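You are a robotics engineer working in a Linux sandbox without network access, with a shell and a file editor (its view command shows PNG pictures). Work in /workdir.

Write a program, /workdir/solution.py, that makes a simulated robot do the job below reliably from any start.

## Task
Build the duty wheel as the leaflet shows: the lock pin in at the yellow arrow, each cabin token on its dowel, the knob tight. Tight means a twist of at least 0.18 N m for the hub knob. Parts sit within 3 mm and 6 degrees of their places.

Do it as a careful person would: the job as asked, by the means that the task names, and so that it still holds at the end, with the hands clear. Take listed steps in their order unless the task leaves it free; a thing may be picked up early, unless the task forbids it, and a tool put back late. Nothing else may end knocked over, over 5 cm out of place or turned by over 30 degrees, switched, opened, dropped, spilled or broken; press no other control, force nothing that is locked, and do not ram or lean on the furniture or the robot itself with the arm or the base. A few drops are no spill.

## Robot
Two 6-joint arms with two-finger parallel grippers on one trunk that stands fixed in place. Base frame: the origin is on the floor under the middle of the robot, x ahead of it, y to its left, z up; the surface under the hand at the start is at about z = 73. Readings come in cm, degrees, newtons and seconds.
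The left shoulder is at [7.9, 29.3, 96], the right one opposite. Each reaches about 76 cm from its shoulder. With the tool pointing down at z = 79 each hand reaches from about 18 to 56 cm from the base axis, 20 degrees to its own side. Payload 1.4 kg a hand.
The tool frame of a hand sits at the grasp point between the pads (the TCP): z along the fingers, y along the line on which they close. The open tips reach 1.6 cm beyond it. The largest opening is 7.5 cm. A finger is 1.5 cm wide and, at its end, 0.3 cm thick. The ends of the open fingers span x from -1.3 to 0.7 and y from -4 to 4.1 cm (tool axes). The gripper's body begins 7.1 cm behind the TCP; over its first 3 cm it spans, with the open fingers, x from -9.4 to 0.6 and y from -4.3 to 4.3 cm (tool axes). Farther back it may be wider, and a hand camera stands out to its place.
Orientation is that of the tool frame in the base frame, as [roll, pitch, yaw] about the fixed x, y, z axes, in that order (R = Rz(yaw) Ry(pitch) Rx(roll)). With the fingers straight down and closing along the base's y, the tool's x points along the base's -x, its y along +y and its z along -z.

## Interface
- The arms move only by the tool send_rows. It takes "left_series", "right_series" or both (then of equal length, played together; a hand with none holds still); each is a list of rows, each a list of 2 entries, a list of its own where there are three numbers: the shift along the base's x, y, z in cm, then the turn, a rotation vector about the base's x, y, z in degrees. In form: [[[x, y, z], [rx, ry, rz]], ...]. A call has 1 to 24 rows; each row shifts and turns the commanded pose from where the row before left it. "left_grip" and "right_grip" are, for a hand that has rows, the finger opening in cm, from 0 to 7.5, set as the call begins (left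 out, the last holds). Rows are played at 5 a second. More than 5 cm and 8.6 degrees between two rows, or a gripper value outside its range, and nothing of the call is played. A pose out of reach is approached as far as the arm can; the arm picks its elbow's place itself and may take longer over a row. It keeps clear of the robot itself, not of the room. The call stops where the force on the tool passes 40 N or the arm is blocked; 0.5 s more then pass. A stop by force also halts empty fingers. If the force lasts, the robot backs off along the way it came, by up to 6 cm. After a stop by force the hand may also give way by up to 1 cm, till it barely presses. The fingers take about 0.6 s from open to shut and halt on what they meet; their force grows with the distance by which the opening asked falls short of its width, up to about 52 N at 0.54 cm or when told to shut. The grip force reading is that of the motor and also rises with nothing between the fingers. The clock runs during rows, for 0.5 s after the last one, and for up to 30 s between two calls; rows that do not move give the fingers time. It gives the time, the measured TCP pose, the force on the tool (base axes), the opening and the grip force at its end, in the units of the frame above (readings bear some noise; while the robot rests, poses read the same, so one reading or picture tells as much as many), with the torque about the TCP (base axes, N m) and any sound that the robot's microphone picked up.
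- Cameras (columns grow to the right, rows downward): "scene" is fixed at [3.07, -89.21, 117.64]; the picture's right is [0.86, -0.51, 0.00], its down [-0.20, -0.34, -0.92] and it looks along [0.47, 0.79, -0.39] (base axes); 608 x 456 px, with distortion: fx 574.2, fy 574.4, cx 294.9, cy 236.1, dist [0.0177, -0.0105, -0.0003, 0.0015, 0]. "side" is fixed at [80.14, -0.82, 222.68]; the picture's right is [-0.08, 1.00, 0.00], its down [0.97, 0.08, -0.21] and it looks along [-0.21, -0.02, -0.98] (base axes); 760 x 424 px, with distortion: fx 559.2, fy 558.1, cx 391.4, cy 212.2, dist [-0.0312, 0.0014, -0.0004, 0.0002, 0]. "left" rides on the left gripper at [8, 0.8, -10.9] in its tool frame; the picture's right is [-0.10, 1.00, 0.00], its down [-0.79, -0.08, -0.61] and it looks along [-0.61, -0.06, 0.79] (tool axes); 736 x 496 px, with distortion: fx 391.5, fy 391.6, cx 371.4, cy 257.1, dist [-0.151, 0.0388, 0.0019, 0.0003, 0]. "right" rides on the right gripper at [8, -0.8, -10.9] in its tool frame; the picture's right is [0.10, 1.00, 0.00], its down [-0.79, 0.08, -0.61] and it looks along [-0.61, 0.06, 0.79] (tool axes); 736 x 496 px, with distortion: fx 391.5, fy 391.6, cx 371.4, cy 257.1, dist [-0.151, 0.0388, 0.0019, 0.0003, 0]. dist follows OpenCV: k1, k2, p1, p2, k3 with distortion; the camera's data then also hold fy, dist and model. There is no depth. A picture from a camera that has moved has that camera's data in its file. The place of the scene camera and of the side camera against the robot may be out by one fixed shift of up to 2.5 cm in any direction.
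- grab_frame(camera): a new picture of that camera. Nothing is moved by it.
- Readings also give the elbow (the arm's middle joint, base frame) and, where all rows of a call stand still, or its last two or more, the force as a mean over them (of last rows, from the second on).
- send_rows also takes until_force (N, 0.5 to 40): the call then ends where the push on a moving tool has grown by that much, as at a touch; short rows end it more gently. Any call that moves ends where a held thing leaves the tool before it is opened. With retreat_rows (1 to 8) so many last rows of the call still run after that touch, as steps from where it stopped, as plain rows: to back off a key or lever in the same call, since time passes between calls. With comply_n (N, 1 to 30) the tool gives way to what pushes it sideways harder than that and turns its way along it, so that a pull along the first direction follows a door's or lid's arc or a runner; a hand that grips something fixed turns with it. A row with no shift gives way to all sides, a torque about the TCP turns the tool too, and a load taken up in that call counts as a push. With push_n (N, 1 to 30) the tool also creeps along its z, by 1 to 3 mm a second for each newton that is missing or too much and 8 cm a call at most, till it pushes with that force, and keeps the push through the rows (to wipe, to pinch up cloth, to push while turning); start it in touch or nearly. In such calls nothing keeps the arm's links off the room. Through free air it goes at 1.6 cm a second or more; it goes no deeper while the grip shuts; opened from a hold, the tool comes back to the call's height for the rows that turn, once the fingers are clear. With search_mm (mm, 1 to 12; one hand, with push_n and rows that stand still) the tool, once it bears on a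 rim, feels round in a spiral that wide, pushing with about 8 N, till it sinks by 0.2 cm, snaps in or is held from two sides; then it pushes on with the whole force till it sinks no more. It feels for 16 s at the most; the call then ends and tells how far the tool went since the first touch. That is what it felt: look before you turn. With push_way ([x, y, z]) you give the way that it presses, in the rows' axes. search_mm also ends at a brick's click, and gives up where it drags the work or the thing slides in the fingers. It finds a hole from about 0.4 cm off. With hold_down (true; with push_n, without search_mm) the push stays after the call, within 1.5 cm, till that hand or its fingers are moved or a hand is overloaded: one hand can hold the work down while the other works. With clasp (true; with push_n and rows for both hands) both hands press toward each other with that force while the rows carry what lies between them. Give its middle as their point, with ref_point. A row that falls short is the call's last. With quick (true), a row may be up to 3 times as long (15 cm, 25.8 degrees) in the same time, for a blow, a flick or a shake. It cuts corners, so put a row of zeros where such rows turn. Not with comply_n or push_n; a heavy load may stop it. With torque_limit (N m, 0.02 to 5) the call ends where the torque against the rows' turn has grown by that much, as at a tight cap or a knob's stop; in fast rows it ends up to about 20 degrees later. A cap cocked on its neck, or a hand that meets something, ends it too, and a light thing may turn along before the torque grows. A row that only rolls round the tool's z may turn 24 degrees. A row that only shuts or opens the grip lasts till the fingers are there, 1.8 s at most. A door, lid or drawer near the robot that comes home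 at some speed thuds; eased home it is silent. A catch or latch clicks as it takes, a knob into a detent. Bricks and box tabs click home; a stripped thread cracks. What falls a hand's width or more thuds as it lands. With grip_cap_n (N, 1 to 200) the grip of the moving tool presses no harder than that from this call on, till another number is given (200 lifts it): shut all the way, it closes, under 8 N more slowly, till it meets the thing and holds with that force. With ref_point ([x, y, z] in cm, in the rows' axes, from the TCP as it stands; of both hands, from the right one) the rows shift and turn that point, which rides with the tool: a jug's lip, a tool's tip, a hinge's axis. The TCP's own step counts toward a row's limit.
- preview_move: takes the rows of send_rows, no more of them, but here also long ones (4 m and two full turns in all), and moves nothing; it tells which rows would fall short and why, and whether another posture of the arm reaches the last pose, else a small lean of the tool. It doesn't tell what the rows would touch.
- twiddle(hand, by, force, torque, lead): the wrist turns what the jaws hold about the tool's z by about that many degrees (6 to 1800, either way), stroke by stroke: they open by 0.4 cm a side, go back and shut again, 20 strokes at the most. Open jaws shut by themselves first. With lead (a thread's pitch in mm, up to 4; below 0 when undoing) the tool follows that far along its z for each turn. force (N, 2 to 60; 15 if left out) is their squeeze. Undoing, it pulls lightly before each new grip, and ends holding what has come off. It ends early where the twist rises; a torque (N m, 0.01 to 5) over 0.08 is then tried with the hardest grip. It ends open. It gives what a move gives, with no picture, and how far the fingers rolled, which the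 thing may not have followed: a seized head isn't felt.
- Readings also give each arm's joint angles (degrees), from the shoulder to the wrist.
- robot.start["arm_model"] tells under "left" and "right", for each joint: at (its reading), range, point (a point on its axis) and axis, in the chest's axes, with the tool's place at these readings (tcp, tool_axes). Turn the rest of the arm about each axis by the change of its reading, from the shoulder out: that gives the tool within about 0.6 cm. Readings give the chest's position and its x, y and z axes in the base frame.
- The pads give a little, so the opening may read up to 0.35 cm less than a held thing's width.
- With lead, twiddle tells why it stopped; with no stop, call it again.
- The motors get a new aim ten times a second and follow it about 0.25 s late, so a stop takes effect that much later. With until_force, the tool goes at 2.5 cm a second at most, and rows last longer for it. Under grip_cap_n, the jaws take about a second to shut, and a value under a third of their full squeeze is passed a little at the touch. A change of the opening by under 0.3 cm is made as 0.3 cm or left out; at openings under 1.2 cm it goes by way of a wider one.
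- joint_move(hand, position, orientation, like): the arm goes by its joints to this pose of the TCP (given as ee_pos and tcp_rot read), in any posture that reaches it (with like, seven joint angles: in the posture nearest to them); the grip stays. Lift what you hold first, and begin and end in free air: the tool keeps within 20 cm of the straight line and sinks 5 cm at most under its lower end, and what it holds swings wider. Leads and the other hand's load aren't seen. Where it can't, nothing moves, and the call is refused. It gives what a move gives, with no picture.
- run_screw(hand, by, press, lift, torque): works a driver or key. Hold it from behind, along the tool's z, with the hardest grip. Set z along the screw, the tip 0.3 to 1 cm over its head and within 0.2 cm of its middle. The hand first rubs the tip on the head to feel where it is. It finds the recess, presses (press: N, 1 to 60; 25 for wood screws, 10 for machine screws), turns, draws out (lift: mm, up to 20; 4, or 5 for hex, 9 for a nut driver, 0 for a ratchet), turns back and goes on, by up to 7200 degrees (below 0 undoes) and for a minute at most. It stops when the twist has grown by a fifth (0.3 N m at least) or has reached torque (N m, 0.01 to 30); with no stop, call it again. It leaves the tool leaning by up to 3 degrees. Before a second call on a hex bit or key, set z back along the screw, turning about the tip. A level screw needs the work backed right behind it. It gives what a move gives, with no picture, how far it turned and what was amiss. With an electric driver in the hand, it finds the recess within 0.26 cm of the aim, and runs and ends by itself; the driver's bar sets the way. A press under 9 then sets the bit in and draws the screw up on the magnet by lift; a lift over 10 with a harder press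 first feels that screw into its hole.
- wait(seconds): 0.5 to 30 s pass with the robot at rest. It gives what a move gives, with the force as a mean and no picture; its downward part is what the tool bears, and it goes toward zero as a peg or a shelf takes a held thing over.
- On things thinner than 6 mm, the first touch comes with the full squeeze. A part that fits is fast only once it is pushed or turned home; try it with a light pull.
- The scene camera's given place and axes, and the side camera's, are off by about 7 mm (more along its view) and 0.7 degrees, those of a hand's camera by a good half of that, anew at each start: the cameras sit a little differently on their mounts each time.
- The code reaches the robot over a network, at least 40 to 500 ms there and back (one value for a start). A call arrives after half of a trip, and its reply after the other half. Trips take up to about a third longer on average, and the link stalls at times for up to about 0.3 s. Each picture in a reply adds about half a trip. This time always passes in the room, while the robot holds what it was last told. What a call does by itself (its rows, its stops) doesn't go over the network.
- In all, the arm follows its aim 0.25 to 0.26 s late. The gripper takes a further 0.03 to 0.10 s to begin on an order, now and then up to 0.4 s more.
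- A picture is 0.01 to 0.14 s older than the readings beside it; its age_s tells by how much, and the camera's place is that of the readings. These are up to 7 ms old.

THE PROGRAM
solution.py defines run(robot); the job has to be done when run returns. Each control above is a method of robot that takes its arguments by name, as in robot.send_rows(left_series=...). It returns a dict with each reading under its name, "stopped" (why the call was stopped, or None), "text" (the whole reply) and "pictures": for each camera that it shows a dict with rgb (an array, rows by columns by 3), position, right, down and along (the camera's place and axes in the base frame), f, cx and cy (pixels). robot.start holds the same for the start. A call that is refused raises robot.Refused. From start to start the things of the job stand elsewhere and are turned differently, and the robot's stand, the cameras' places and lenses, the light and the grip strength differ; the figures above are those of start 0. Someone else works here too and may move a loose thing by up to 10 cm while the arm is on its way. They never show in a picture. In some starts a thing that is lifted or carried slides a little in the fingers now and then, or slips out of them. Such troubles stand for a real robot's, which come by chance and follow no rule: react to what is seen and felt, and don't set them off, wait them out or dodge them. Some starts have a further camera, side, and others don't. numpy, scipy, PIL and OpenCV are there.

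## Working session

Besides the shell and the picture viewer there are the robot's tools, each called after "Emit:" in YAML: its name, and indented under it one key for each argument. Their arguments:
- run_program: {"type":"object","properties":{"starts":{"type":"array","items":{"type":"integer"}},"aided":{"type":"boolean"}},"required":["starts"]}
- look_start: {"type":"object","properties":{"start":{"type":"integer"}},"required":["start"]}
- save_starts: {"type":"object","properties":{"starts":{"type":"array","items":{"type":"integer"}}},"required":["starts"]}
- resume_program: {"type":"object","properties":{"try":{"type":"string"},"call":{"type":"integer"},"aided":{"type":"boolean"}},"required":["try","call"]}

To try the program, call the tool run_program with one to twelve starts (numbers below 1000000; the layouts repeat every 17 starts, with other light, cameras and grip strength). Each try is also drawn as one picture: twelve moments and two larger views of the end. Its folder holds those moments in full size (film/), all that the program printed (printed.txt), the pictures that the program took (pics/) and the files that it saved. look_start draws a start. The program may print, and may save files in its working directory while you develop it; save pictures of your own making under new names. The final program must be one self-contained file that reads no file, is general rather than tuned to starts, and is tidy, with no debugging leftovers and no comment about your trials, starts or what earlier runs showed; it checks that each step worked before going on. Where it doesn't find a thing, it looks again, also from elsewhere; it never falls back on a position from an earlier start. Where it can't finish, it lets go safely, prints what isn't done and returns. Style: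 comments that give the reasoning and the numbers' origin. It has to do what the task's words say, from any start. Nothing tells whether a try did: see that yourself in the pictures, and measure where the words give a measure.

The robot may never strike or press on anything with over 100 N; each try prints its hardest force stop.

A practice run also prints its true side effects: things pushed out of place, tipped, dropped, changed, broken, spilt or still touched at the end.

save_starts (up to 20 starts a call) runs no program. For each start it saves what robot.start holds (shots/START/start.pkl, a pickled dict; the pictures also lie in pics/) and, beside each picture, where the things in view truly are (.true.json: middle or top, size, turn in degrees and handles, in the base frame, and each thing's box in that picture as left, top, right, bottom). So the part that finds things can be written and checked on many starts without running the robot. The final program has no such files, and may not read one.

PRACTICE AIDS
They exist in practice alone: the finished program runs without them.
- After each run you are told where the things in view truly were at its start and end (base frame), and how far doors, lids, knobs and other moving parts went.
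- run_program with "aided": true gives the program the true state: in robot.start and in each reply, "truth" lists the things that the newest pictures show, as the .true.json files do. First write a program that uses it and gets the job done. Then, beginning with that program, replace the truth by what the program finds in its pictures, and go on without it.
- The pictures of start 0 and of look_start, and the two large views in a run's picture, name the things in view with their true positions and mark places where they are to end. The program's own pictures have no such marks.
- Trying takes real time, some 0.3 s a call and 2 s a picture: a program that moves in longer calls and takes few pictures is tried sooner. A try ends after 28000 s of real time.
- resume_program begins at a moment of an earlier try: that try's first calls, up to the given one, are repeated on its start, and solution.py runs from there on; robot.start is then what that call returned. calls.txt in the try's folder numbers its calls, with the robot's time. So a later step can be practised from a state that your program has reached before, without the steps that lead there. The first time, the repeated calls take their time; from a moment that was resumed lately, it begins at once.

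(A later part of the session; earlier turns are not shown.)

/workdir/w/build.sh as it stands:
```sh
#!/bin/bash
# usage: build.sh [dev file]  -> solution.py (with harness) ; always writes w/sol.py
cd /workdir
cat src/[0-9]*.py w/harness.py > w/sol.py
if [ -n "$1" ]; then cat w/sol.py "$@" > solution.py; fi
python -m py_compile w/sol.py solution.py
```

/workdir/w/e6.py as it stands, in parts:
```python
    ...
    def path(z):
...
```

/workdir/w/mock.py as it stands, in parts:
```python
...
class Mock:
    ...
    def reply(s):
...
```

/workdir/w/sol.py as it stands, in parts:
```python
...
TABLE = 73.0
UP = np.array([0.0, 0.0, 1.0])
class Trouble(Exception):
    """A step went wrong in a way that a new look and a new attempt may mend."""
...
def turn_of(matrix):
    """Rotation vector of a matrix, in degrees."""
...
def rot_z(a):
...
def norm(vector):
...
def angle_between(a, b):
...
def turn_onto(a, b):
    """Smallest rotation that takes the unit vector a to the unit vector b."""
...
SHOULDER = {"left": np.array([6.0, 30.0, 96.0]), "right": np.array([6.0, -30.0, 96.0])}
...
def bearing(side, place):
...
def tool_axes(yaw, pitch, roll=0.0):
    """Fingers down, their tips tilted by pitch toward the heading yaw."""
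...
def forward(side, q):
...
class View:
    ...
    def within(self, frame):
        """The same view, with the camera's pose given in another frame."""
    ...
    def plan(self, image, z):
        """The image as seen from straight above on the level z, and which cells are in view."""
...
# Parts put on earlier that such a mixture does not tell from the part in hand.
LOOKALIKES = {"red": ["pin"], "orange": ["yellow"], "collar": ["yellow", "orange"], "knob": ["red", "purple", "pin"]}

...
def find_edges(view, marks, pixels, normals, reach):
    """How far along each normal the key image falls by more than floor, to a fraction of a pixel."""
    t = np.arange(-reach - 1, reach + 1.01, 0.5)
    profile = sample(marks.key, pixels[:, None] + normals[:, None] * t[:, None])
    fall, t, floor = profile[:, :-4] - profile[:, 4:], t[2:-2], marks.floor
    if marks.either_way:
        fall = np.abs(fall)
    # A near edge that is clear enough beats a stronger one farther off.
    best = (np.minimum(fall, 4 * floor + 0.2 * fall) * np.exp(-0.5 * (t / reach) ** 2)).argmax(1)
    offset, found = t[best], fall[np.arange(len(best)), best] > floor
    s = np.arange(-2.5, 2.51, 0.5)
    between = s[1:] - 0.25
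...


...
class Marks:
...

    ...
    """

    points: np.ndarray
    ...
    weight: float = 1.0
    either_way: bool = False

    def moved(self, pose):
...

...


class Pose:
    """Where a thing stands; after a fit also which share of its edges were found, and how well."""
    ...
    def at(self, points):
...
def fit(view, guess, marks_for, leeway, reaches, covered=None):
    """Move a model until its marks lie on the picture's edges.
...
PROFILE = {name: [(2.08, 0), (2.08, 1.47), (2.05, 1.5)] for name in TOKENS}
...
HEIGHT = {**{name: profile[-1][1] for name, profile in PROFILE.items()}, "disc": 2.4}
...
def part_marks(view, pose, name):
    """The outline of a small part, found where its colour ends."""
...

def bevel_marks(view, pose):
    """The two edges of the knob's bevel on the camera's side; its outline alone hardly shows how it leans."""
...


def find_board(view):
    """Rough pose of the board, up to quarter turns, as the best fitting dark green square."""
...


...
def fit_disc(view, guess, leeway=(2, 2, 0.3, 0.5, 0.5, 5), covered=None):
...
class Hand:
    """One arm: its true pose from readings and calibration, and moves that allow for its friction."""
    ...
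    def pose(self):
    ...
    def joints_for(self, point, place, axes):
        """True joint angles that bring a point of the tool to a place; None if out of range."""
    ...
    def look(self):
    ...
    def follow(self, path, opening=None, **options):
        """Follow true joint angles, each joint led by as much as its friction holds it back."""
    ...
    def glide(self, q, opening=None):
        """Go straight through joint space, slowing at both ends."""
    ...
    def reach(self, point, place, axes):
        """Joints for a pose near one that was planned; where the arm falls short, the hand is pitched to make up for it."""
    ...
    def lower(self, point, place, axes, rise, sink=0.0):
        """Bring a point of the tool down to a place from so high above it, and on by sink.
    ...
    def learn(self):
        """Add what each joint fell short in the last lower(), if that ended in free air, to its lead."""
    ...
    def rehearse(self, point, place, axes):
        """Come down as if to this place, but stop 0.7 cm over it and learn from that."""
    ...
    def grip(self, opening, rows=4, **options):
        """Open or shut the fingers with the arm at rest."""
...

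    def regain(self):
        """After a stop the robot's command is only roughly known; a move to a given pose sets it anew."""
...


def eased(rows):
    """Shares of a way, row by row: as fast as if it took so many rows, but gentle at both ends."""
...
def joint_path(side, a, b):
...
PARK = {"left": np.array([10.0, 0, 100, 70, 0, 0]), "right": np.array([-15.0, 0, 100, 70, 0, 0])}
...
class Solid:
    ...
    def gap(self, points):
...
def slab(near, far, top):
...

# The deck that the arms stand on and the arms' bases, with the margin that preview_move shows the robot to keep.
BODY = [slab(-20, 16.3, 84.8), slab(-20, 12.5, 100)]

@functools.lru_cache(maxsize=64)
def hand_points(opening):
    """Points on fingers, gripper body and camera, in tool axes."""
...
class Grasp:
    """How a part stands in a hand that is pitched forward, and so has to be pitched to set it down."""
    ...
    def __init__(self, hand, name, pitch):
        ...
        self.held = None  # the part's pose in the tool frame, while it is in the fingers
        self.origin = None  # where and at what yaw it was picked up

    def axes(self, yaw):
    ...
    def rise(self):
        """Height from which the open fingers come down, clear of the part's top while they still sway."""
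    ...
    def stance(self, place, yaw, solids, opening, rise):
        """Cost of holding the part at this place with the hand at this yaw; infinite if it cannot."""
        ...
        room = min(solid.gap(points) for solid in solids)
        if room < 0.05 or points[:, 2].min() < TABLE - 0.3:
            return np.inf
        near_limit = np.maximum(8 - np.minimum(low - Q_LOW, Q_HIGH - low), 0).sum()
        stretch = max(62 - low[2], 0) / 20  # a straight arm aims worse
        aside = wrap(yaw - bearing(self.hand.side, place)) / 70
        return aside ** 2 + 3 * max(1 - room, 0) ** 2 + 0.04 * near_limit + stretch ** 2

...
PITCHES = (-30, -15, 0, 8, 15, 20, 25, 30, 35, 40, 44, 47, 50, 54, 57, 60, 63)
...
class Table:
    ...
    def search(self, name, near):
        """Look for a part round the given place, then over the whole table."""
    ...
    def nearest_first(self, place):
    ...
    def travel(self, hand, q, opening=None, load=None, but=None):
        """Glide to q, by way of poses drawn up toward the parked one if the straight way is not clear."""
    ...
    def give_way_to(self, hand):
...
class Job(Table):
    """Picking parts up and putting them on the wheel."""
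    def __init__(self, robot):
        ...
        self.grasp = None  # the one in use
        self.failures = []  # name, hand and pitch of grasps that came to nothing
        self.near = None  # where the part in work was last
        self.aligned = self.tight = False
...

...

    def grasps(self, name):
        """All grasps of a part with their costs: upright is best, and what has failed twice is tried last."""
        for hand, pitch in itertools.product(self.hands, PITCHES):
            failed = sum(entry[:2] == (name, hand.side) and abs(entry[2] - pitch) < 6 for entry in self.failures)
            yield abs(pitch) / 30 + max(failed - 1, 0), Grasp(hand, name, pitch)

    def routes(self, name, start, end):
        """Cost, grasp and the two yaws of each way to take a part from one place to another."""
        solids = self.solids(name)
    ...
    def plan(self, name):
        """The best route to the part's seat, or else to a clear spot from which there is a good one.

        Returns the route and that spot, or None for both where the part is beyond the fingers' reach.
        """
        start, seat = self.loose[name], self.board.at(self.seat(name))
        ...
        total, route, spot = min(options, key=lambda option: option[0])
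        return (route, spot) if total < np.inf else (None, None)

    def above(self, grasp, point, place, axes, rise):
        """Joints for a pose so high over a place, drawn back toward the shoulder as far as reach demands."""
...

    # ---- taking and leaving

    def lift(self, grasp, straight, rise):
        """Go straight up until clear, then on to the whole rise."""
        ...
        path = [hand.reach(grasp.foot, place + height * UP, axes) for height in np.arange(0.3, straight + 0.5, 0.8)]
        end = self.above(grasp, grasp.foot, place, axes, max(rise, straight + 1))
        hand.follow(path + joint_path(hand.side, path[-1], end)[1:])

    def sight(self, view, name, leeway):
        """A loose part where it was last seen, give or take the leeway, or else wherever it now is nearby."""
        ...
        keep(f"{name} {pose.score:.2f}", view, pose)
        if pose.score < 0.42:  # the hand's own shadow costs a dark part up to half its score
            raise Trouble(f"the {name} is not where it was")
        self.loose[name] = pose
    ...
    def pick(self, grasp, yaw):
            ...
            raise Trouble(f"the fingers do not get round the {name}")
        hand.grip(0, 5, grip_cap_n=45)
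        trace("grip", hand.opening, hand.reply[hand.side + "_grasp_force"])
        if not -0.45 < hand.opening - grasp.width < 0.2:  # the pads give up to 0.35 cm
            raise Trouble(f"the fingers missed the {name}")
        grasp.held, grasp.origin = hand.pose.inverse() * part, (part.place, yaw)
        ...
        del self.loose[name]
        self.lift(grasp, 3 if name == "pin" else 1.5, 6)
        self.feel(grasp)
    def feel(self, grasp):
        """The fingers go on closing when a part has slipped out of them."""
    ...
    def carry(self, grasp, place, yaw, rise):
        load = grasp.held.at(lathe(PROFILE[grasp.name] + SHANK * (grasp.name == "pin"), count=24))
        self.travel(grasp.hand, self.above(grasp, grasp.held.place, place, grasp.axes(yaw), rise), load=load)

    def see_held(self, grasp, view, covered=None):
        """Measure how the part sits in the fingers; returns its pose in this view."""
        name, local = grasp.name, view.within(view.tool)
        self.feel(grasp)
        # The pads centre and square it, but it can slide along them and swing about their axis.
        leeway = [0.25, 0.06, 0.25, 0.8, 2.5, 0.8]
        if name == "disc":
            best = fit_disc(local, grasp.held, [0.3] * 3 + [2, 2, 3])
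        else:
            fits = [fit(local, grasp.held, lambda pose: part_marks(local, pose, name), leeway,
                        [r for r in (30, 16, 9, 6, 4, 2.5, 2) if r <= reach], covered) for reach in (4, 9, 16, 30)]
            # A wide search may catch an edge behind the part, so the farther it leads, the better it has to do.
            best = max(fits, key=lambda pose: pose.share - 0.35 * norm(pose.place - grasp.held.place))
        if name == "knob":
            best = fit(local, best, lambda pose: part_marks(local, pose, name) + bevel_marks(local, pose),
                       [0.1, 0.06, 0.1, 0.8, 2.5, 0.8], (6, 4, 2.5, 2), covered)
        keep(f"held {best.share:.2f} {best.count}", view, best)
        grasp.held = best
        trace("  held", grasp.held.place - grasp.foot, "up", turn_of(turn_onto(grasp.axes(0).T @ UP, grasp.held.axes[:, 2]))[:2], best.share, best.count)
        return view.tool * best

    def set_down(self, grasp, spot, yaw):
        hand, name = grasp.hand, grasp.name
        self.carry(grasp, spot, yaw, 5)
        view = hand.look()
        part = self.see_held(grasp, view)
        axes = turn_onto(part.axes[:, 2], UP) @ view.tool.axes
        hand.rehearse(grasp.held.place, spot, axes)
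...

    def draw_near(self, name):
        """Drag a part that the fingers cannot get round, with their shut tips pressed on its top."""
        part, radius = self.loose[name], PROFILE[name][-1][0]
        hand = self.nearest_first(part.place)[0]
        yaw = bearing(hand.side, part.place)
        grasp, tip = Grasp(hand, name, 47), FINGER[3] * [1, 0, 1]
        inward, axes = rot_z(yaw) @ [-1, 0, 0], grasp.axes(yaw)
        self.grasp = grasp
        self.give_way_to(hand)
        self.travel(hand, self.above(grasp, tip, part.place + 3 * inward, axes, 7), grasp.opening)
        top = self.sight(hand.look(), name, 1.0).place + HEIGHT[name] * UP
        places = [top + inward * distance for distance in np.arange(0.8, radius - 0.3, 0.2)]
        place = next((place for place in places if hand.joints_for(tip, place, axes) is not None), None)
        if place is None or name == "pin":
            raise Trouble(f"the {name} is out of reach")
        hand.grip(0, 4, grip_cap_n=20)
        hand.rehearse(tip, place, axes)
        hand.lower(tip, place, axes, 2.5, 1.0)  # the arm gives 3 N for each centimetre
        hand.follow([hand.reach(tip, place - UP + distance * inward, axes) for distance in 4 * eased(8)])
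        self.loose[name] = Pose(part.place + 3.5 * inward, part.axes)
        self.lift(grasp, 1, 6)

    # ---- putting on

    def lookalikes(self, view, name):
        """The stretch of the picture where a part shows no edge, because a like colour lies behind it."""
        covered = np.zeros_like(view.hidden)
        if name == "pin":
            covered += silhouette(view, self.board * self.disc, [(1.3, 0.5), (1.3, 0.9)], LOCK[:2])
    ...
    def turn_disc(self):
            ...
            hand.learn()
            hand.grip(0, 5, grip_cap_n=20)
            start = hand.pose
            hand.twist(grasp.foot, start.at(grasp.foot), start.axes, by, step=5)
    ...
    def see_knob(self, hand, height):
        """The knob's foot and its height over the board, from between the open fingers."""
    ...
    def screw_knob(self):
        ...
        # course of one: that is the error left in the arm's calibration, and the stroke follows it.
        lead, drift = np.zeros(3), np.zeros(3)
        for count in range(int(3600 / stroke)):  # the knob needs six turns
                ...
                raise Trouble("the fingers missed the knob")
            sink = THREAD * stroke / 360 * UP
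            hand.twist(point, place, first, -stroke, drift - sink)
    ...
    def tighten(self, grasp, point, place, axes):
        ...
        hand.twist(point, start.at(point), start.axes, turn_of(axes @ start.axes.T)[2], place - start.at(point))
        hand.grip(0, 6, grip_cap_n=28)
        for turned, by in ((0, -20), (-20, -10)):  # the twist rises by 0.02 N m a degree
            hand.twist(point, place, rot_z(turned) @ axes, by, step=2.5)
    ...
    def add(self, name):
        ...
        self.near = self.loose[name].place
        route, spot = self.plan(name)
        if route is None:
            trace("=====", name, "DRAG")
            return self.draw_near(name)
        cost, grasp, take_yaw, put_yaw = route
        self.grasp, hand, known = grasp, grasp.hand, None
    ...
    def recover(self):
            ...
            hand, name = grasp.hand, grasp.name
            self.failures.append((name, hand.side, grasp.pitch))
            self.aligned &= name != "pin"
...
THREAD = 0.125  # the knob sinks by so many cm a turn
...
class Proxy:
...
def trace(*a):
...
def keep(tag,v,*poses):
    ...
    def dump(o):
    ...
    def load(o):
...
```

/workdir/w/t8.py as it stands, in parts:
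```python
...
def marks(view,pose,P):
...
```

View /workdir/w/a.png

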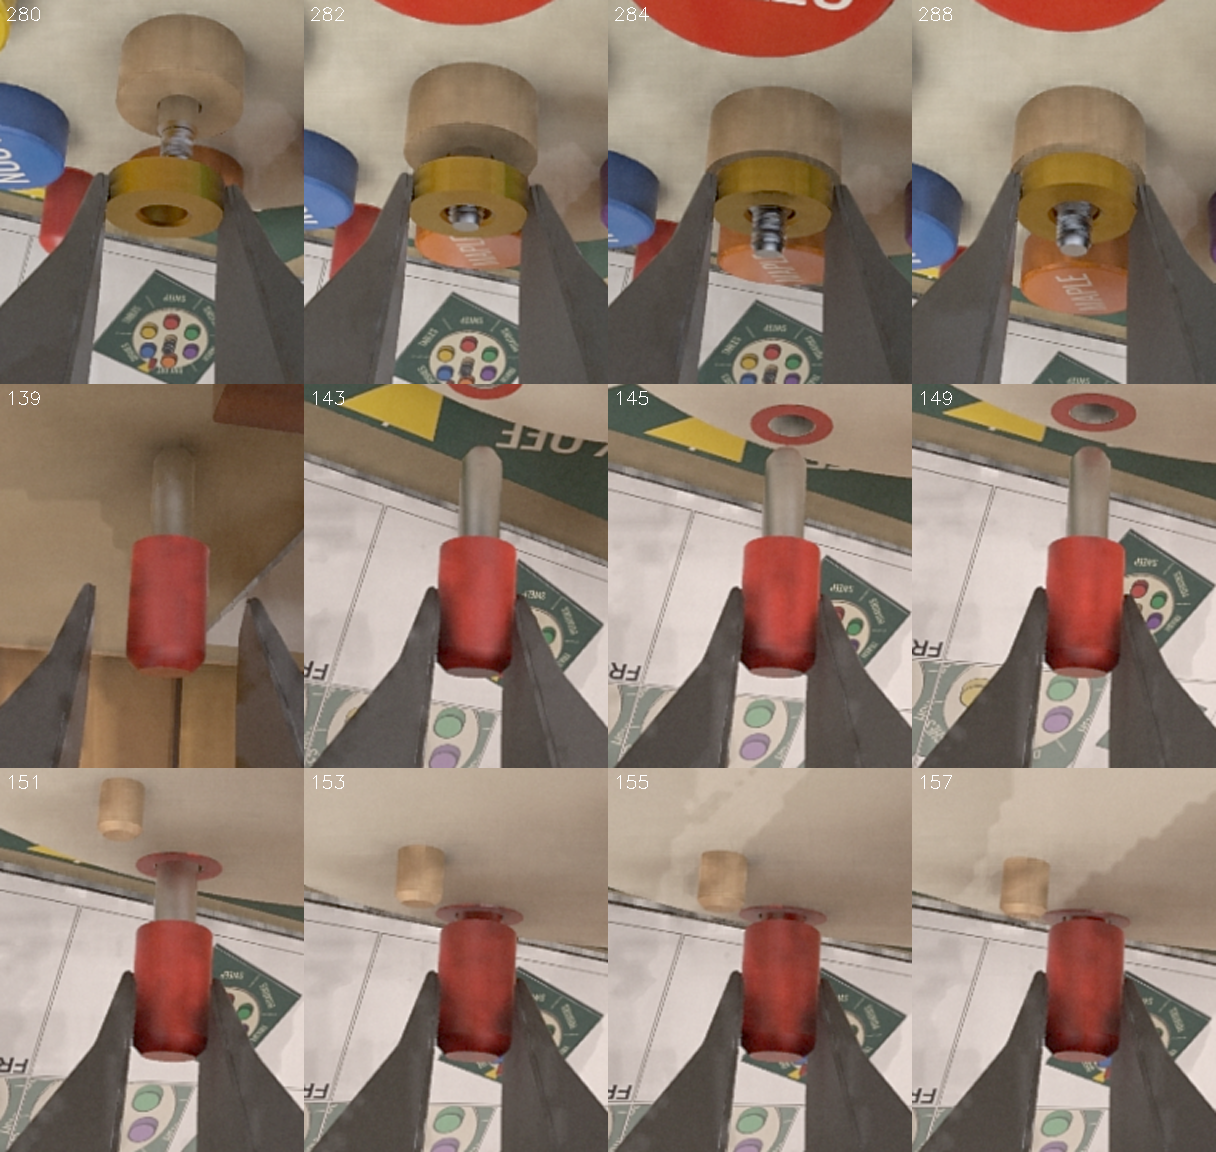

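```bash
cd /workdir && grep -nE "^ *(52[89]|53[01]|58[789]|590)[ .:]" runs/026_start23/calls.txt | cut -c1-420; grep -E "^ *(16[345])[ .:]" runs/026_start25/calls.txt | cut -c1-900; sed -n '/===== blue 1.20/,/done blue/p' runs/026_start23/trace.txt | cut -c1-170 | head -22; python w/mont.py 2 0.8 - runs/026_start23/dbg/01{39,41,47,49}.jpg
```

```text
528:528 1015.7 s send_rows
529:529 1015.8 s grab_frame
530:530 1017.8 s send_rows
531:531 1019.2 s send_rows
587:587 1156.3 s send_rows
588:588 1156.5 s grab_frame
589:589 1158.3 s send_rows
590:590 1159.7 s send_rows
163 293.3 s grab_frame
164 295.9 s send_rows
165 297.4 s send_rows
[136 236s] ===== blue 1.20 left 15 -75.24 -34.75 None
[139 245s] far [23.77 17.   72.92] 0.74
[141 249s] TROUBLE the blue is not where it was
[143 253s] CHECKPOINT blue2
[145 256s] ===== blue 1.20 left 15 -75.69 -34.75 None
[147 260s] far [23.82 17.13 72.9 ] 0.88
[149 264s] TROUBLE the blue is not where it was
[151 267s] CHECKPOINT blue3
[153 270s] ===== blue 1.25 right 15 79.43 5.26 None
[156 279s] far [23.85 17.6  73.38] 1.00
[158 283s] near [23.72 17.59 73.35] 1.00 miss [-0.3   0.12 -0.22] J3 64
[160 286s] near [23.73 17.64 73.44] 1.00 miss [0.03 0.06 0.  ] J3 65
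[161 288s] grip 4.10 40.80
[164 295s]   held [-0.13 -0.   -0.22] up [-0.65 -2.45] 0.70 71
[164 295s]   at [-0.22  0.03  3.71] lean 1.92 wheel [45.06 -5.51 74.45] 0.37 0.91 199 F [-4.4, -2.8, -0.4] J3 50
[166 299s]   held [-0.19 -0.   -0.02] up [-0.36 -0.93] 0.99 101
[166 299s]   at [ 0.26 -0.33  1.45] lean 1.37 wheel [44.93 -5.24 74.43] 0.37 0.91 205 F [-4.7, -3.2, -0.2] J3 46
[168 303s]   held [-0.18 -0.   -0.03] up [-0.3  -0.71] 0.99 101
[168 303s]   at [-0.03 -0.14  1.64] lean 0.62 wheel [44.91 -5.24 74.4 ] 0.41 0.89 203 F [-1.2, -0.2, 1.0] J3 50
[170 307s]   held [-0.16 -0.   -0.06] up [-0.19 -0.27] 0.86 87
[170 307s]   at [-0.05  0.01  0.07] lean 2.03 wheel [44.85 -5.29 74.48] 2.02 0.91 230 F [1.1, 1.1, 2.8] J3 54
[174 312s] done blue [ 0.   -0.   -0.03] 1.00 1.00 ray [ 0.55  0.07 -0.83]
```

View /workdir/w/a.png

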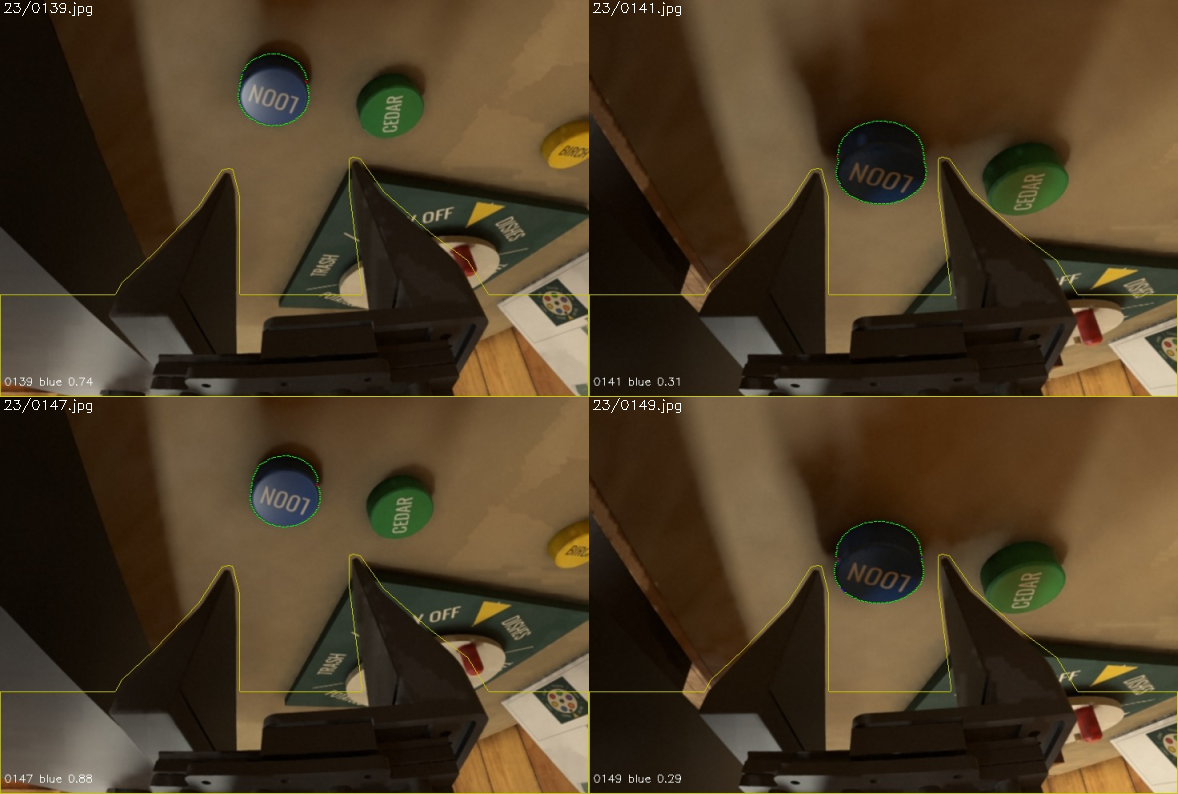

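```bash
cd /workdir && cat w/e1.py | head -30; cat > w/e9.py <<'E'


@guarded
def run(robot):
    job=Job(robot); rng=np.random.default_rng(1); out=[]
    for h in job.hands: h.glide(PARK[h.side])
    def probe(h,g,place,yaw):
        axes=g.axes(yaw); hi=h.joints_for(g.foot,place+7*UP,axes)
        if hi is None: return None
        mid=hi+.5*(PARK[h.side]-hi)*[0,1,1,1,1,0]; a=h.q.copy(); a[0]=hi[0]
        qs=list(np.linspace(h.q,a,5)[1:])+list(np.linspace(a,mid,4)[1:])+list(np.linspace(mid,hi,4)[1:])+[h.joints_for(g.foot,place+z*UP,axes) for z in (5,3,2,1,0,-1)]
        if any(q is None for q in qs): return None
        rows=[]; c=h.command
        for q in qs:
            p,R=forward(h.side,q); rows.append([(p-c[0]).round(2).tolist(),turn_of(R@c[1].T).round(1).tolist()]); c=p,R
        try: return robot.preview_move(**{h.side+'_series':rows})['text']
        except robot.Refused as e: return 'REFUSED '+str(e)
    r=job.hands[1]
    for pitch,yaw,pl in ((44,115,(21.3,29.2,74)),(44,95,(21.3,29.2,74)),(30,105,(21.3,29.2,74)),(44,115,(25,29.2,74))):
        trace(pitch,yaw,pl,probe(r,Grasp(r,'blue',pitch),np.array(pl,float),yaw))
    n=0
    while n<260:
        h=job.hands[rng.integers(2)]; g=Grasp(h,'blue',rng.choice(PITCHES[:12])); place=np.array([rng.uniform(19,30),rng.uniform(0,45),73.]); yaw=bearing(h.side,place)+rng.uniform(-100,100)
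        if g.stance(place,yaw,BODY,g.opening,g.rise)>3: continue
        t=probe(h,g,place,yaw)
        if t is None: continue
        n+=1; out.append((h.side,g.pitch,yaw,place,t))
    pickle.dump(out,open('probe.pkl','wb'))
E
w/build.sh w/e9.py
```

```text
import pickle
def run(robot):
    np.set_printoptions(precision=2,suppress=True,linewidth=170)
    hands=[Hand(robot,s) for s in('left','right')]
    rough=find_board(fixed_view(robot.start['pictures']['scene']))
    log=[]
    def shot(h,q,tag):
        h.glide(q); v=h.look(); log.append(dict(side=h.side,tag=tag,pic=v.picture,read=h.read.copy(),want=q,lead={k:x.copy() for k,x in h.lead.items()},t=h.reply['t']))
    hands[1].glide(PARK['right'])
    for h,targets in zip(hands,([(32,12),(32,40),(54,42),(72,32),(58,18)],[(70,-15),(62,-40),(36,-38)])):
        for d,y,p in BOARD_VIEWS:
            q=viewpoint(h,rough.place,d,y,p)
            if q is not None: shot(h,q,'board')
        for t in targets:
            q=viewpoint(h,[*t,TABLE],40,0,0)
            if q is not None: shot(h,q,'survey')
        h.glide(PARK[h.side])
    pickle.dump(dict(start={k:v for k,v in robot.start.items()},log=log),open('log.pkl','wb'))
```

Emit:
run_program:
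  starts: [25]

```text
start 25: the program ran to its end; ended at 47 s after 265 calls; force stops 0; side effects: none; picture: runs/027_start25/film.png
truly, at the start (base frame, cm): duty board middle [50.6, -2.5, 76.2], turned -91.0 degrees; spacer ring middle [55.6, 21.0, 73.4], turned 154.0 degrees; brass collar middle [69.1, 25.1, 73.4], turned 99.0 degrees; dowel disc middle [43.7, -38.1, 74.2], turned 153.0 degrees; lock pin middle [71.2, -25.6, 75.7], turned -64.0 degrees; blue cabin token middle [22.8, 28.7, 73.7], turned -33.0 degrees; yellow cabin token middle [47.2, 19.7, 73.7], turned -165.0 degrees; red cabin token middle [29.2, 36.0, 73.7], turned 94.0 degrees; green cabin token middle [26.1, 18.5, 73.7], turned -152.0 degrees; purple cabin token middle [40.4, 42.2, 73.7], turned 169.0 degrees; orange cabin token middle [48.1, 31.0, 73.7], turned 156.0 degrees; hub knob middle [59.4, 33.4, 74.1], turned -12.0 degrees; pin holder middle [62.5, -23.0, 74.6], turned -90.0 degrees
truly, at the end (base frame, cm): duty board middle [50.6, -2.5, 76.2], turned -91.0 degrees; spacer ring middle [55.6, 21.0, 73.4], turned 154.0 degrees; brass collar middle [69.1, 25.1, 73.4], turned 99.0 degrees; dowel disc middle [43.7, -38.1, 74.2], turned 153.0 degrees; lock pin middle [71.2, -25.6, 75.7], turned -64.0 degrees; blue cabin token middle [22.8, 28.7, 73.7], turned -33.0 degrees; yellow cabin token middle [47.2, 19.7, 73.7], turned -165.0 degrees; red cabin token middle [29.2, 36.0, 73.7], turned 94.0 degrees; green cabin token middle [26.1, 18.5, 73.7], turned -152.0 degrees; purple cabin token middle [40.4, 42.2, 73.7], turned 169.0 degrees; orange cabin token middle [48.1, 31.0, 73.7], turned 156.0 degrees; hub knob middle [59.4, 33.4, 74.1],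 turned -12.0 degrees; pin holder middle [62.5, -23.0, 74.6], turned -90.0 degrees
```

```bash
cd /workdir; cut -c1-900 runs/027_start25/trace.txt; python - <<'E'
import pickle,collections,re
o=pickle.load(open('runs/027_start25/probe.pkl','rb'))
c=collections.Counter(re.sub(r'[-\d.]+','#',t[4])[:260] for t in o)
for k,v in c.most_common(12): print(v,repr(k))
E
```

```text
[3 5s] 44 115 (21.3, 29.2, 74) right hand would fall short: row 12, 13, 14, 15, 16 (row 12: the arm would meet the robot's body; short by 1.5 cm and 0.0 degrees; no clear posture reaches the last pose from here; it does with the tool turned by [27.0, 13.0, 0.0] degrees about the base axes)
[4 5s] 44 95 (21.3, 29.2, 74) right hand would fall short: row 10, 11, 12, 13, 14, 15, 16 (row 10: the arm would meet the robot's body; short by 2.3 cm and 2.0 degrees; no clear posture reaches the last pose from here; it does with the tool turned by [10.0, 9.0, 7.0] degrees about the base axes)
[4 5s] 30 105 (21.3, 29.2, 74) None
[5 5s] 44 115 (25, 29.2, 74) every row is in reach
242 'every row is in reach'
3 "right hand would fall short: row #, #, #, # (row #: the arm would meet the robot's body; short by # cm and # degrees; no clear posture reaches the last pose from here; it does with the tool turned by [#, #, #] degrees about the base axes)"
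3 "right hand would fall short: row #, #, #, #, # (row #: the arm would meet the robot's body; short by # cm and # degrees; no clear posture reaches the last pose from here; it does with the tool turned by [#, #, #] degrees about the base axes)"
3 "left hand would fall short: row #, #, #, #, #, # (row #: the arm would meet the robot's body; short by # cm and # degrees; no clear posture reaches the last pose from here; it does with the tool turned by [#, #, #] degrees about the base axes)"
2 "left hand would fall short: row #, #, #, #, # (row #: the arm would meet the robot's body; short by # cm and # degrees; no clear posture reaches the last pose from here; it does with the tool turned by [#, #, #] degrees about the base axes)"
2 "right hand would fall short: row #, #, #, #, #, #, # (row #: the arm would meet the robot's body; short by # cm and # degrees; no clear posture reaches the last pose from here; it does with the tool turned by [#, #, #] degrees about the base axes)"
2 "left hand would fall short: row #, #, #, #, #, #, # (row #: the arm would meet the robot's body; short by # cm and # degrees; no clear posture reaches the last pose from here; it does with the tool turned by [#, #, #] degrees about the base axes)"
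1 "right hand would fall short: row #, #, #, # (row #: the arm would meet the robot's body; short by # cm and # degrees; no clear posture reaches the last pose from here)"
1 "right hand would fall short: row #, #, # (row #: the arm would meet the robot's body; short by # cm and # degrees; no clear posture reaches the last pose from here; it does with the tool turned by [#, #, #] degrees about the base axes)"
1 "right hand would fall short: row #, #, #, #, #, # (row #: the arm would meet the robot's body; short by # cm and # degrees; no clear posture reaches the last pose from here; it does with the tool turned by [#, #, #] degrees about the base axes)"
```

```bash
cd /workdir && cat > w/t25.py <<'E'
import sys,re; sys.path.insert(0,'/workdir/w')
from sol import *
o=pickle.load(open('runs/027_start25/probe.pkl','rb'))
class H:
    joints_for=Hand.joints_for
rows=[]
for side,pitch,yaw,place,t in o:
    h=H(); h.side=side; g=Grasp(h,'blue',pitch); ax=g.axes(yaw)
    m=re.search(r'row ([\d, ]+) \(',t); bad=[int(x) for x in m.group(1).split(',')] if m else []
    for r,z in zip(range(11,17),(5,3,2,1,0,-1)):
        rows.append((side,pitch,yaw,place+z*UP,r in bad,Pose(place+z*UP-ax@g.foot,ax)))
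    if bad: print(side,pitch,round(yaw),place,bad,t[t.find('short by'):][:30], 'gap', [round(min(s.gap((hand_points(7.5)-g.foot)@ax.T+place) for s in BODY),1)])
pickle.dump([(a,b,c,d,e,f.place,f.axes) for a,b,c,d,e,f in rows],open('/tmp/rows.pkl','wb'))
E
python w/t25.py
```

```text
left 15 -109 [24.25  5.74 73.  ] [12, 13, 14, 15, 16] short by 0.5 cm and 0.0 degree gap [1.0]
right 40 161 [19.68  4.18 73.  ] [13, 14, 15, 16] short by 1.3 cm and 0.0 degree gap [0.9]
right 30 161 [21.75 17.97 73.  ] [13, 14, 15, 16] short by 0.7 cm and 0.0 degree gap [1.2]
right 40 88 [22.15 21.27 73.  ] [10, 11, 12, 13, 14, 15, 16] short by 2.3 cm and 3.0 degree gap [-0.7]
right 40 142 [20.78 16.26 73.  ] [12, 13, 14, 15, 16] short by 1.0 cm and 0.0 degree gap [1.0]
right 47 124 [21.6  21.72 73.  ] [13, 14, 15, 16] short by 0.7 cm and 0.0 degree gap [1.4]
right 35 116 [22.28 16.54 73.  ] [12, 13, 14, 15, 16] short by 1.0 cm and 0.0 degree gap [0.7]
right 35 148 [20.41  9.49 73.  ] [12, 13, 14, 15, 16] short by 2.3 cm and 0.0 degree gap [0.2]
right 40 128 [20.08 19.16 73.  ] [10, 11, 12, 13, 14, 15, 16] short by 2.6 cm and 3.0 degree gap [-0.2]
left -30 -68 [20.76 12.29 73.  ] [10, 11, 12, 13, 14, 15, 16] short by 0.6 cm and 1.0 degree gap [-0.6]
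right 44 129 [22.01 25.5  73.  ] [14, 15, 16] short by 0.8 cm and 0.0 degree gap [1.8]
right 40 127 [20.88  3.34 73.  ] [11, 12, 13, 14, 15, 16] short by 1.1 cm and 0.0 degree gap [0.6]
left 40 -108 [21.74  3.87 73.  ] [11, 12, 13, 14, 15, 16] short by 0.4 cm and 0.0 degree gap [-0.1]
left 47 -124 [20.6   0.22 73.  ] [11, 12, 13, 14, 15, 16] short by 1.5 cm and 0.0 degree gap [0.4]
right 20 131 [24.66 18.04 73.  ] [13, 14, 15, 16] short by 1.1 cm and 0.0 degree gap [0.7]
left 40 -123 [20.23  0.35 73.  ] [10, 11, 12, 13, 14, 15, 16] short by 0.9 cm and 2.0 degree gap [-0.5]
left 15 -145 [25.14  0.36 73.  ] [12, 13, 14, 15, 16] short by 0.6 cm and 0.0 degree gap [0.4]
left 30 82 [23.1 40.5 73. ] [11, 12, 13, 14, 15, 16] short by 0.8 cm and 0.0 degree gap [-0.1]
```

```bash
cd /workdir && cat > w/t26.py <<'E'
import sys,re; sys.path.insert(0,'/workdir/w')
from sol import *
R=pickle.load(open('/tmp/rows.pkl','rb')); bad=np.array([r[4] for r in R]); P=np.array([r[5] for r in R]); A=np.array([r[6] for r in R])
res=[]
base=hand_points(7.5); 
def gaps(pts,front,top):
    W=np.einsum('nij,pj->npi',A,pts)+P[:,None]
    return np.maximum(W[...,0]-front,W[...,2]-top).min(1)
g0=gaps(base,16.3,84.8); print('now: bad gaps',np.sort(g0[bad])[-8:], 'ok with gap<',[(t,int((g0[~bad]<t).sum())) for t in (0,1,2,3)],len(R))
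for x,y,z,z2,front,top in itertools.product((-9.4,-10.4,-11.4),(4.3,5,6,7,8),(-5,-6,-7.1),(-12,-15),(16.3,17.3),(84.8,85.8,86.8)):
    box=np.array(list(itertools.product(np.linspace(x,0.6,5),np.linspace(-y,y,5),np.linspace(z,z2,3))))
    g=gaps(np.vstack([base,box]),front,top); m=g[bad].max(); res.append((int((g[~bad]<=m).sum()),round(m,2),x,y,z,z2,front,top))
for r in sorted(res)[:14]: print(r)
print([r for r in sorted(res) if r[2:6]==(-9.4,5,-7.1,-12)])
E
python w/t26.py
```

```text
now: bad gaps [1.45 1.45 1.65 1.66 1.77 1.86 2.02 2.09] ok with gap< [(0, 0), (1, 148), (2, 297), (3, 554)] 1560
(62, np.float64(0.23), -9.4, 6, -5, -12, 16.3, 86.8)
(68, np.float64(0.23), -9.4, 6, -5, -15, 16.3, 86.8)
(69, np.float64(0.17), -10.4, 6, -5, -12, 16.3, 86.8)
(75, np.float64(0.17), -10.4, 6, -5, -15, 16.3, 86.8)
(85, np.float64(-0.11), -9.4, 7, -5, -12, 16.3, 86.8)
(89, np.float64(-0.11), -9.4, 7, -5, -15, 16.3, 86.8)
(112, np.float64(-0.44), -9.4, 6, -5, -12, 17.3, 86.8)
(112, np.float64(0.56), -9.4, 6, -5, -12, 16.3, 85.8)
(115, np.float64(-0.44), -9.4, 6, -5, -15, 17.3, 86.8)
(115, np.float64(0.56), -9.4, 6, -5, -15, 16.3, 85.8)
(145, np.float64(0.17), -10.4, 7, -5, -12, 16.3, 86.8)
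(155, np.float64(-0.2), -9.4, 8, -5, -12, 16.3, 86.8)
(157, np.float64(0.17), -10.4, 7, -5, -15, 16.3, 86.8)
(158, np.float64(0.71), -10.4, 6, -6, -15, 16.3, 86.8)
[(255, np.float64(1.38), -9.4, 5, -7.1, -12, 16.3, 86.8), (278, np.float64(0.77), -9.4, 5, -7.1, -12, 17.3, 86.8), (278, np.float64(1.77), -9.4, 5, -7.1, -12, 16.3, 85.8), (316, np.float64(1.09), -9.4, 5, -7.1, -12, 17.3, 85.8), (316, np.float64(2.09), -9.4, 5, -7.1, -12, 16.3, 84.8), (399, np.float64(1.61), -9.4, 5, -7.1, -12, 17.3, 84.8)]
```

```bash
cd /workdir && python - <<'E'
def edit(p,*pairs):
    s=open(p).read()
    for a,b in pairs:
        if isinstance(a,tuple):
            i=s.index(a[0]); j=s.index(a[1],i); s=s[:i]+b+s[j:]
        else:
            assert s.count(a)>=1,a
            s=s.replace(a,b)
    open(p,'w').write(s)
open('w/ed.py','w').write('''def edit(p,*pairs):
    s=open(p).read()
    for a,b in pairs:
        if isinstance(a,tuple):
            i=s.index(a[0]); j=s.index(a[1],i) if a[1] else len(s); s=s[:i]+b+s[j:]
        else:
            assert s.count(a)>=1,a
            s=s.replace(a,b)
    open(p,'w').write(s)
''')
edit('src/60_plan.py',
(('# The deck that the arms stand on','@functools.lru_cache'),'''# The deck that the arms stand on, and the arms' bases.
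BODY = [slab(-20, 16.3, 84.8), slab(-20, 12.5, 100)]
# The robot itself keeps this box round the gripper out of this slab, as preview_move shows.
SHELL, DECK = np.array(list(itertools.product((-9.4, -4.4, 0.6), (-6, 0, 6), (-5, -12)))), slab(-20, 17.2, 86.8)


'''),
('''        if room < 0.05 or points[:, 2].min() < TABLE - 0.3:
            return np.inf
''','''        if room < 0.05 or points[:, 2].min() < TABLE - 0.3:
            return np.inf
        if DECK.gap(Pose(*forward(self.hand.side, low - self.hand.offsets)).at(SHELL)) < 0:
            return np.inf
'''),
('''        self.origin = None  # where and at what yaw it was picked up
''','''        self.measured = False  # whether that pose has been seen since the fingers shut
        self.origin = None  # where and at what yaw it was picked up
'''))
edit('src/20_view.py',('''    if marks.either_way:
        fall = np.abs(fall)
''',''),('    either_way: bool = False\n',''),
('''LOOKALIKES = {"red": ["pin"], "orange": ["yellow"], "collar": ["yellow", "orange"], "knob": ["red", "purple", "pin"]}''',
 '''LOOKALIKES = {"red": ["pin"], "orange": ["yellow"], "collar": ["yellow", "orange"], "knob": ["red", "purple", "pin"]}'''))
edit('src/30_things.py',(('def bevel_marks(','def find_board('),''))
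edit('src/40_hand.py',('''    def regain(self):''','''    def shut(self, width, force):
        """Close the fingers with so many newtons; True if they then bear on something of this width."""
        self.grip(0, 4, grip_cap_n=force)
        for _ in range(3):  # now and then they start late
            if self.opening > width + 0.05:
                self.grip(None, 2)
        trace("grip", self.opening, self.reply[self.side + "_grasp_force"])
        return -0.45 < self.opening - width < 0.2  # the pads give up to 0.35 cm

    def regain(self):'''))
edit('src/80_work.py',
('''        self.failures = []  # name, hand and pitch of grasps that came to nothing
''','''        self.failures = []  # the grasps that came to nothing
'''),
(('    def grasps(self, name):','    def routes('),'''    def grasps(self, name):
        """All grasps of a part with their costs.  Upright is best; the more like a failed one, the worse."""
        for hand, pitch in itertools.product(self.hands, PITCHES):
            failed = sum(0.4 + 0.6 * (abs(grasp.pitch - pitch) < 6) for grasp in self.failures
                         if grasp.name == name and grasp.hand is hand)
            yield abs(pitch) / 30 + max(failed - 1, 0), Grasp(hand, name, pitch)

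'''),
('self.failures.append((name, hand.side, grasp.pitch))','self.failures.append(grasp)'),
('''        if pose.score < 0.42:  # the hand's own shadow costs a dark part up to half its score
''','''        if pose.score < 0.42 and pose.share < 0.75:  # the hand's own shadow can leave nothing but the outline
'''),
(('        hand.grip(0, 5, grip_cap_n=45)','            raise Trouble(f"the fingers missed the {name}")'),'''        if not hand.shut(grasp.width, 45):
'''),
(('    def see_held(','    def set_down('),'''    def see_held(self, grasp, view, covered=None):
        """Measure how the part sits in the fingers; returns its pose in this view."""
        name, local, last = grasp.name, view.within(view.tool), grasp.held
        self.feel(grasp)

        def refit(slide, swing, reach):
            # The pads centre and square the part, but it can slide along them and swing about their axis.
            return fit(local, last, lambda pose: part_marks(local, pose, name), [slide, slide / 4, slide, 0.1, swing, 0.1],
                       [r for r in (30, 16, 9, 6, 4, 2.5, 2) if r <= reach], covered)

        def merit(pose):
            # A wide search may catch an edge or a shadow behind the part, so the farther it leads, the better it has to do.
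            return pose.share - 0.35 * norm(pose.place - last.place) - 0.03 * angle_between(pose.axes[:, 2], last.axes[:, 2])

        if name == "disc":
            best = fit_disc(local, last, [0.3] * 3 + [2, 2, 3])
        else:
            best = max((refit(0.25, swing, reach) for swing in (0.05, 4) for reach in (4, 9, 16, 30)), key=merit)
            if grasp.measured:  # it seldom moves, and shadows near the seat would only blur what is known
                still = refit(1e-3, 1e-3, 2)
                best = best if merit(best) > still.share + 0.15 else still
        keep(f"held {best.share:.2f} {best.count}", view, best)
        grasp.held, grasp.measured = best, best.share > 0.8 or grasp.measured
        trace("  held", grasp.held.place - grasp.foot, "up", turn_of(turn_onto(grasp.axes(0).T @ UP, grasp.held.axes[:, 2]))[:2], best.share, best.count)
        return view.tool * best

'''),
(('    def draw_near(','    # ---- putting on'),'''    def draw_near(self, name):
        """Drag a part that lies at the end of the arm's reach, with the shut fingertips pressed on its top."""
        part = self.loose[name]
        hand = self.nearest_first(part.place)[0]
        yaw, outer = bearing(hand.side, part.place), 1 if hand.side == "left" else -1
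        # Rolled a quarter turn, the hand has its camera beside it instead of below, and reaches 4 cm farther.
        axes, tip = tool_axes(yaw, 52) @ rot_z(90 * outer), np.array([0.1, 0.3 * outer, 1.7])
        inward = rot_z(yaw) @ [-1, 0, 0]
        self.give_way_to(hand)
        self.travel(hand, self.above(hand, tip, part.place + 3 * inward, axes, 8), 3.0)
        top = self.sight(hand.look(), name, 1.0).place + HEIGHT[name] * UP
        places = [top + inward * distance for distance in np.arange(0, PROFILE[name][-1][0] - 0.3, 0.2)]
        place = next((place for place in places if hand.joints_for(tip, place, axes) is not None), None)
        if place is None:
            raise Trouble(f"the {name} is out of reach")
        hand.shut(0, 20)
        hand.rehearse(tip, place, axes)
        keep("drag", hand.look())
        hand.lower(tip, place, axes, 2.5, 1.2)  # the arm gives 3 N for each centimetre
        keep("drag", hand.look())
        trace("drag", hand.pose.at(tip) - place, hand.reply[hand.side + "_ft_force"], hand.q)
        hand.follow([hand.reach(tip, place - 1.2 * UP + distance * inward, axes) for distance in 7 * eased(10)])
        keep("drag", hand.look())
        trace("drag", hand.pose.at(tip) - place, hand.reply[hand.side + "_ft_force"], hand.q)
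        self.loose[name] = Pose(part.place + 6.5 * inward, part.axes)
        self.lift(hand, tip, 1, 6)

'''),
(('    def above(self','    # ---- taking and leaving'),'''    def above(self, hand, point, place, axes, rise):
        """Joints for a pose so high over a place, drawn back toward the shoulder as far as reach demands."""
        back = rot_z(bearing(hand.side, place)) @ [-1, 0, 0]
        for distance in np.arange(0, 8, 0.5):
            q = hand.joints_for(point, place + rise * UP + distance * back, axes)
            if q is not None:
                return q
        raise Trouble(f"the {hand.side} hand cannot get over its work")

'''),
(('    def lift(self','    def sight('),'''    def lift(self, hand, point, straight, rise):
        """Take a point of the tool straight up until clear, then on to the whole rise."""
        place, axes = hand.pose.at(point), hand.pose.axes
        path = [hand.reach(point, place + height * UP, axes) for height in np.arange(0.3, straight + 0.5, 0.8)]
        end = self.above(hand, point, place, axes, max(rise, straight + 1))
        hand.follow(path + joint_path(hand.side, path[-1], end)[1:])

'''),
('self.lift(grasp, ','self.lift(grasp.hand, grasp.foot, '),
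('self.above(grasp, grasp.held.place','self.above(grasp.hand, grasp.held.place'),
('self.above(grasp, ','self.above(hand, '),
('''        route, spot = self.plan(name)
        if route is None:
            trace("=====", name, "DRAG")
            return self.draw_near(name)
''','''        # Beyond 66 cm the elbow would be too straight to aim well; the pin would topple if it were dragged.
        if name != "pin" and min(norm((self.near - shoulder)[:2]) for shoulder in SHOULDER.values()) > 66:
            trace("=====", name, "DRAG")
            return self.draw_near(name)
        route, spot = self.plan(name)
'''),
('''        Returns the route and that spot, or None for both where the part is beyond the fingers' reach.
''','''        Returns the route and that spot.
'''),
('''        return (route, spot) if total < np.inf else (None, None)
''','''        if total == np.inf:
            raise Trouble(f"no hand can get at the {name}")
        return route, spot
'''),
('''            hand.grip(0, 5, grip_cap_n=20)
''','''            if not hand.shut(grasp.width, 20):
                raise Trouble("the fingers missed the hub")
'''),
(('        lead, drift = np.zeros(3), np.zeros(3)','            sink = THREAD'),'''        lead, drift, swung = np.zeros(3), np.zeros(3), False
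        for count in range(int(3600 / stroke)):  # the knob needs six turns
            place, self.knob_height = self.see_knob(hand, self.knob_height)
            miss = place - hand.pose.at(point)
            trace("   miss", miss)
            lead += 0.7 * miss * swung
            if norm(miss * [1, 1, 0.6]) > 0.55:
                hand.lower(point, place, first, 3.2)
                hand.learn()
            if not hand.shut(grasp.width, 8):
                raise Trouble("the fingers missed the knob")
            swung = True
'''),
('''        hand.grip(0, 6, grip_cap_n=28)
''','''        if not hand.shut(grasp.width, 28):
            raise Trouble("the fingers missed the knob")
'''),
)
E
w/build.sh w/e4.py; cat > w/t27.py <<'E'
import sys,re; sys.path.insert(0,'/workdir/w')
from sol import *
class H:
    joints_for=Hand.joints_for
h=H(); h.side='left'
for roll,pitch in ((0,47),(90,45),(90,52),(-90,52),(90,58)):
    ax=tool_axes(0,pitch)@rot_z(roll); tip=np.array([.1,.3*np.sign(roll),1.7])
    far=max(d for d in np.arange(60,80,.1) if h.joints_for(tip,np.array([6+d,30,73.9]),ax) is not None)
    P=(hand_points(0)-tip)@ax.T; back=hand_points(0)[:,2]<-4
    print(roll,pitch,far,'lowest',P[:,2].min(),P[back,2].min(),'cam',(np.array([8,.8,-10.9])-tip)@ax.T,h.joints_for(tip,np.array([76.8,30,73.9]),ax))
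E
python w/t27.py
```

```text
0 47 69.00000000000013 lowest -0.2925414806476682 0.6173860971559466 cam [-14.6    0.8    2.82] None
90 45 71.30000000000015 lowest -0.4949747468305832 2.4748737341529163 cam [-8.56  7.9   9.26] [ -4.47  84.29  34.95  15.84   3.16 -86.84]
90 52 73.1000000000002 lowest -0.5516075275247053 1.2413639887501662 cam [-9.62  7.9   8.15] [ -4.58  79.55  50.76  -2.22   3.61 -87.18]
-90 52 73.1000000000002 lowest -0.5516075275247053 1.2413639887501662 cam [-10.61  -7.9    6.89] [ 4.58 79.55 50.76 -2.22 -3.61 87.18]
90 58 74.30000000000021 lowest -0.5936336673094981 0.16863461562314544 cam [-10.42   7.9    7.1 ] [ -4.67  78.86  58.1  -14.87   3.96 -87.52]
```

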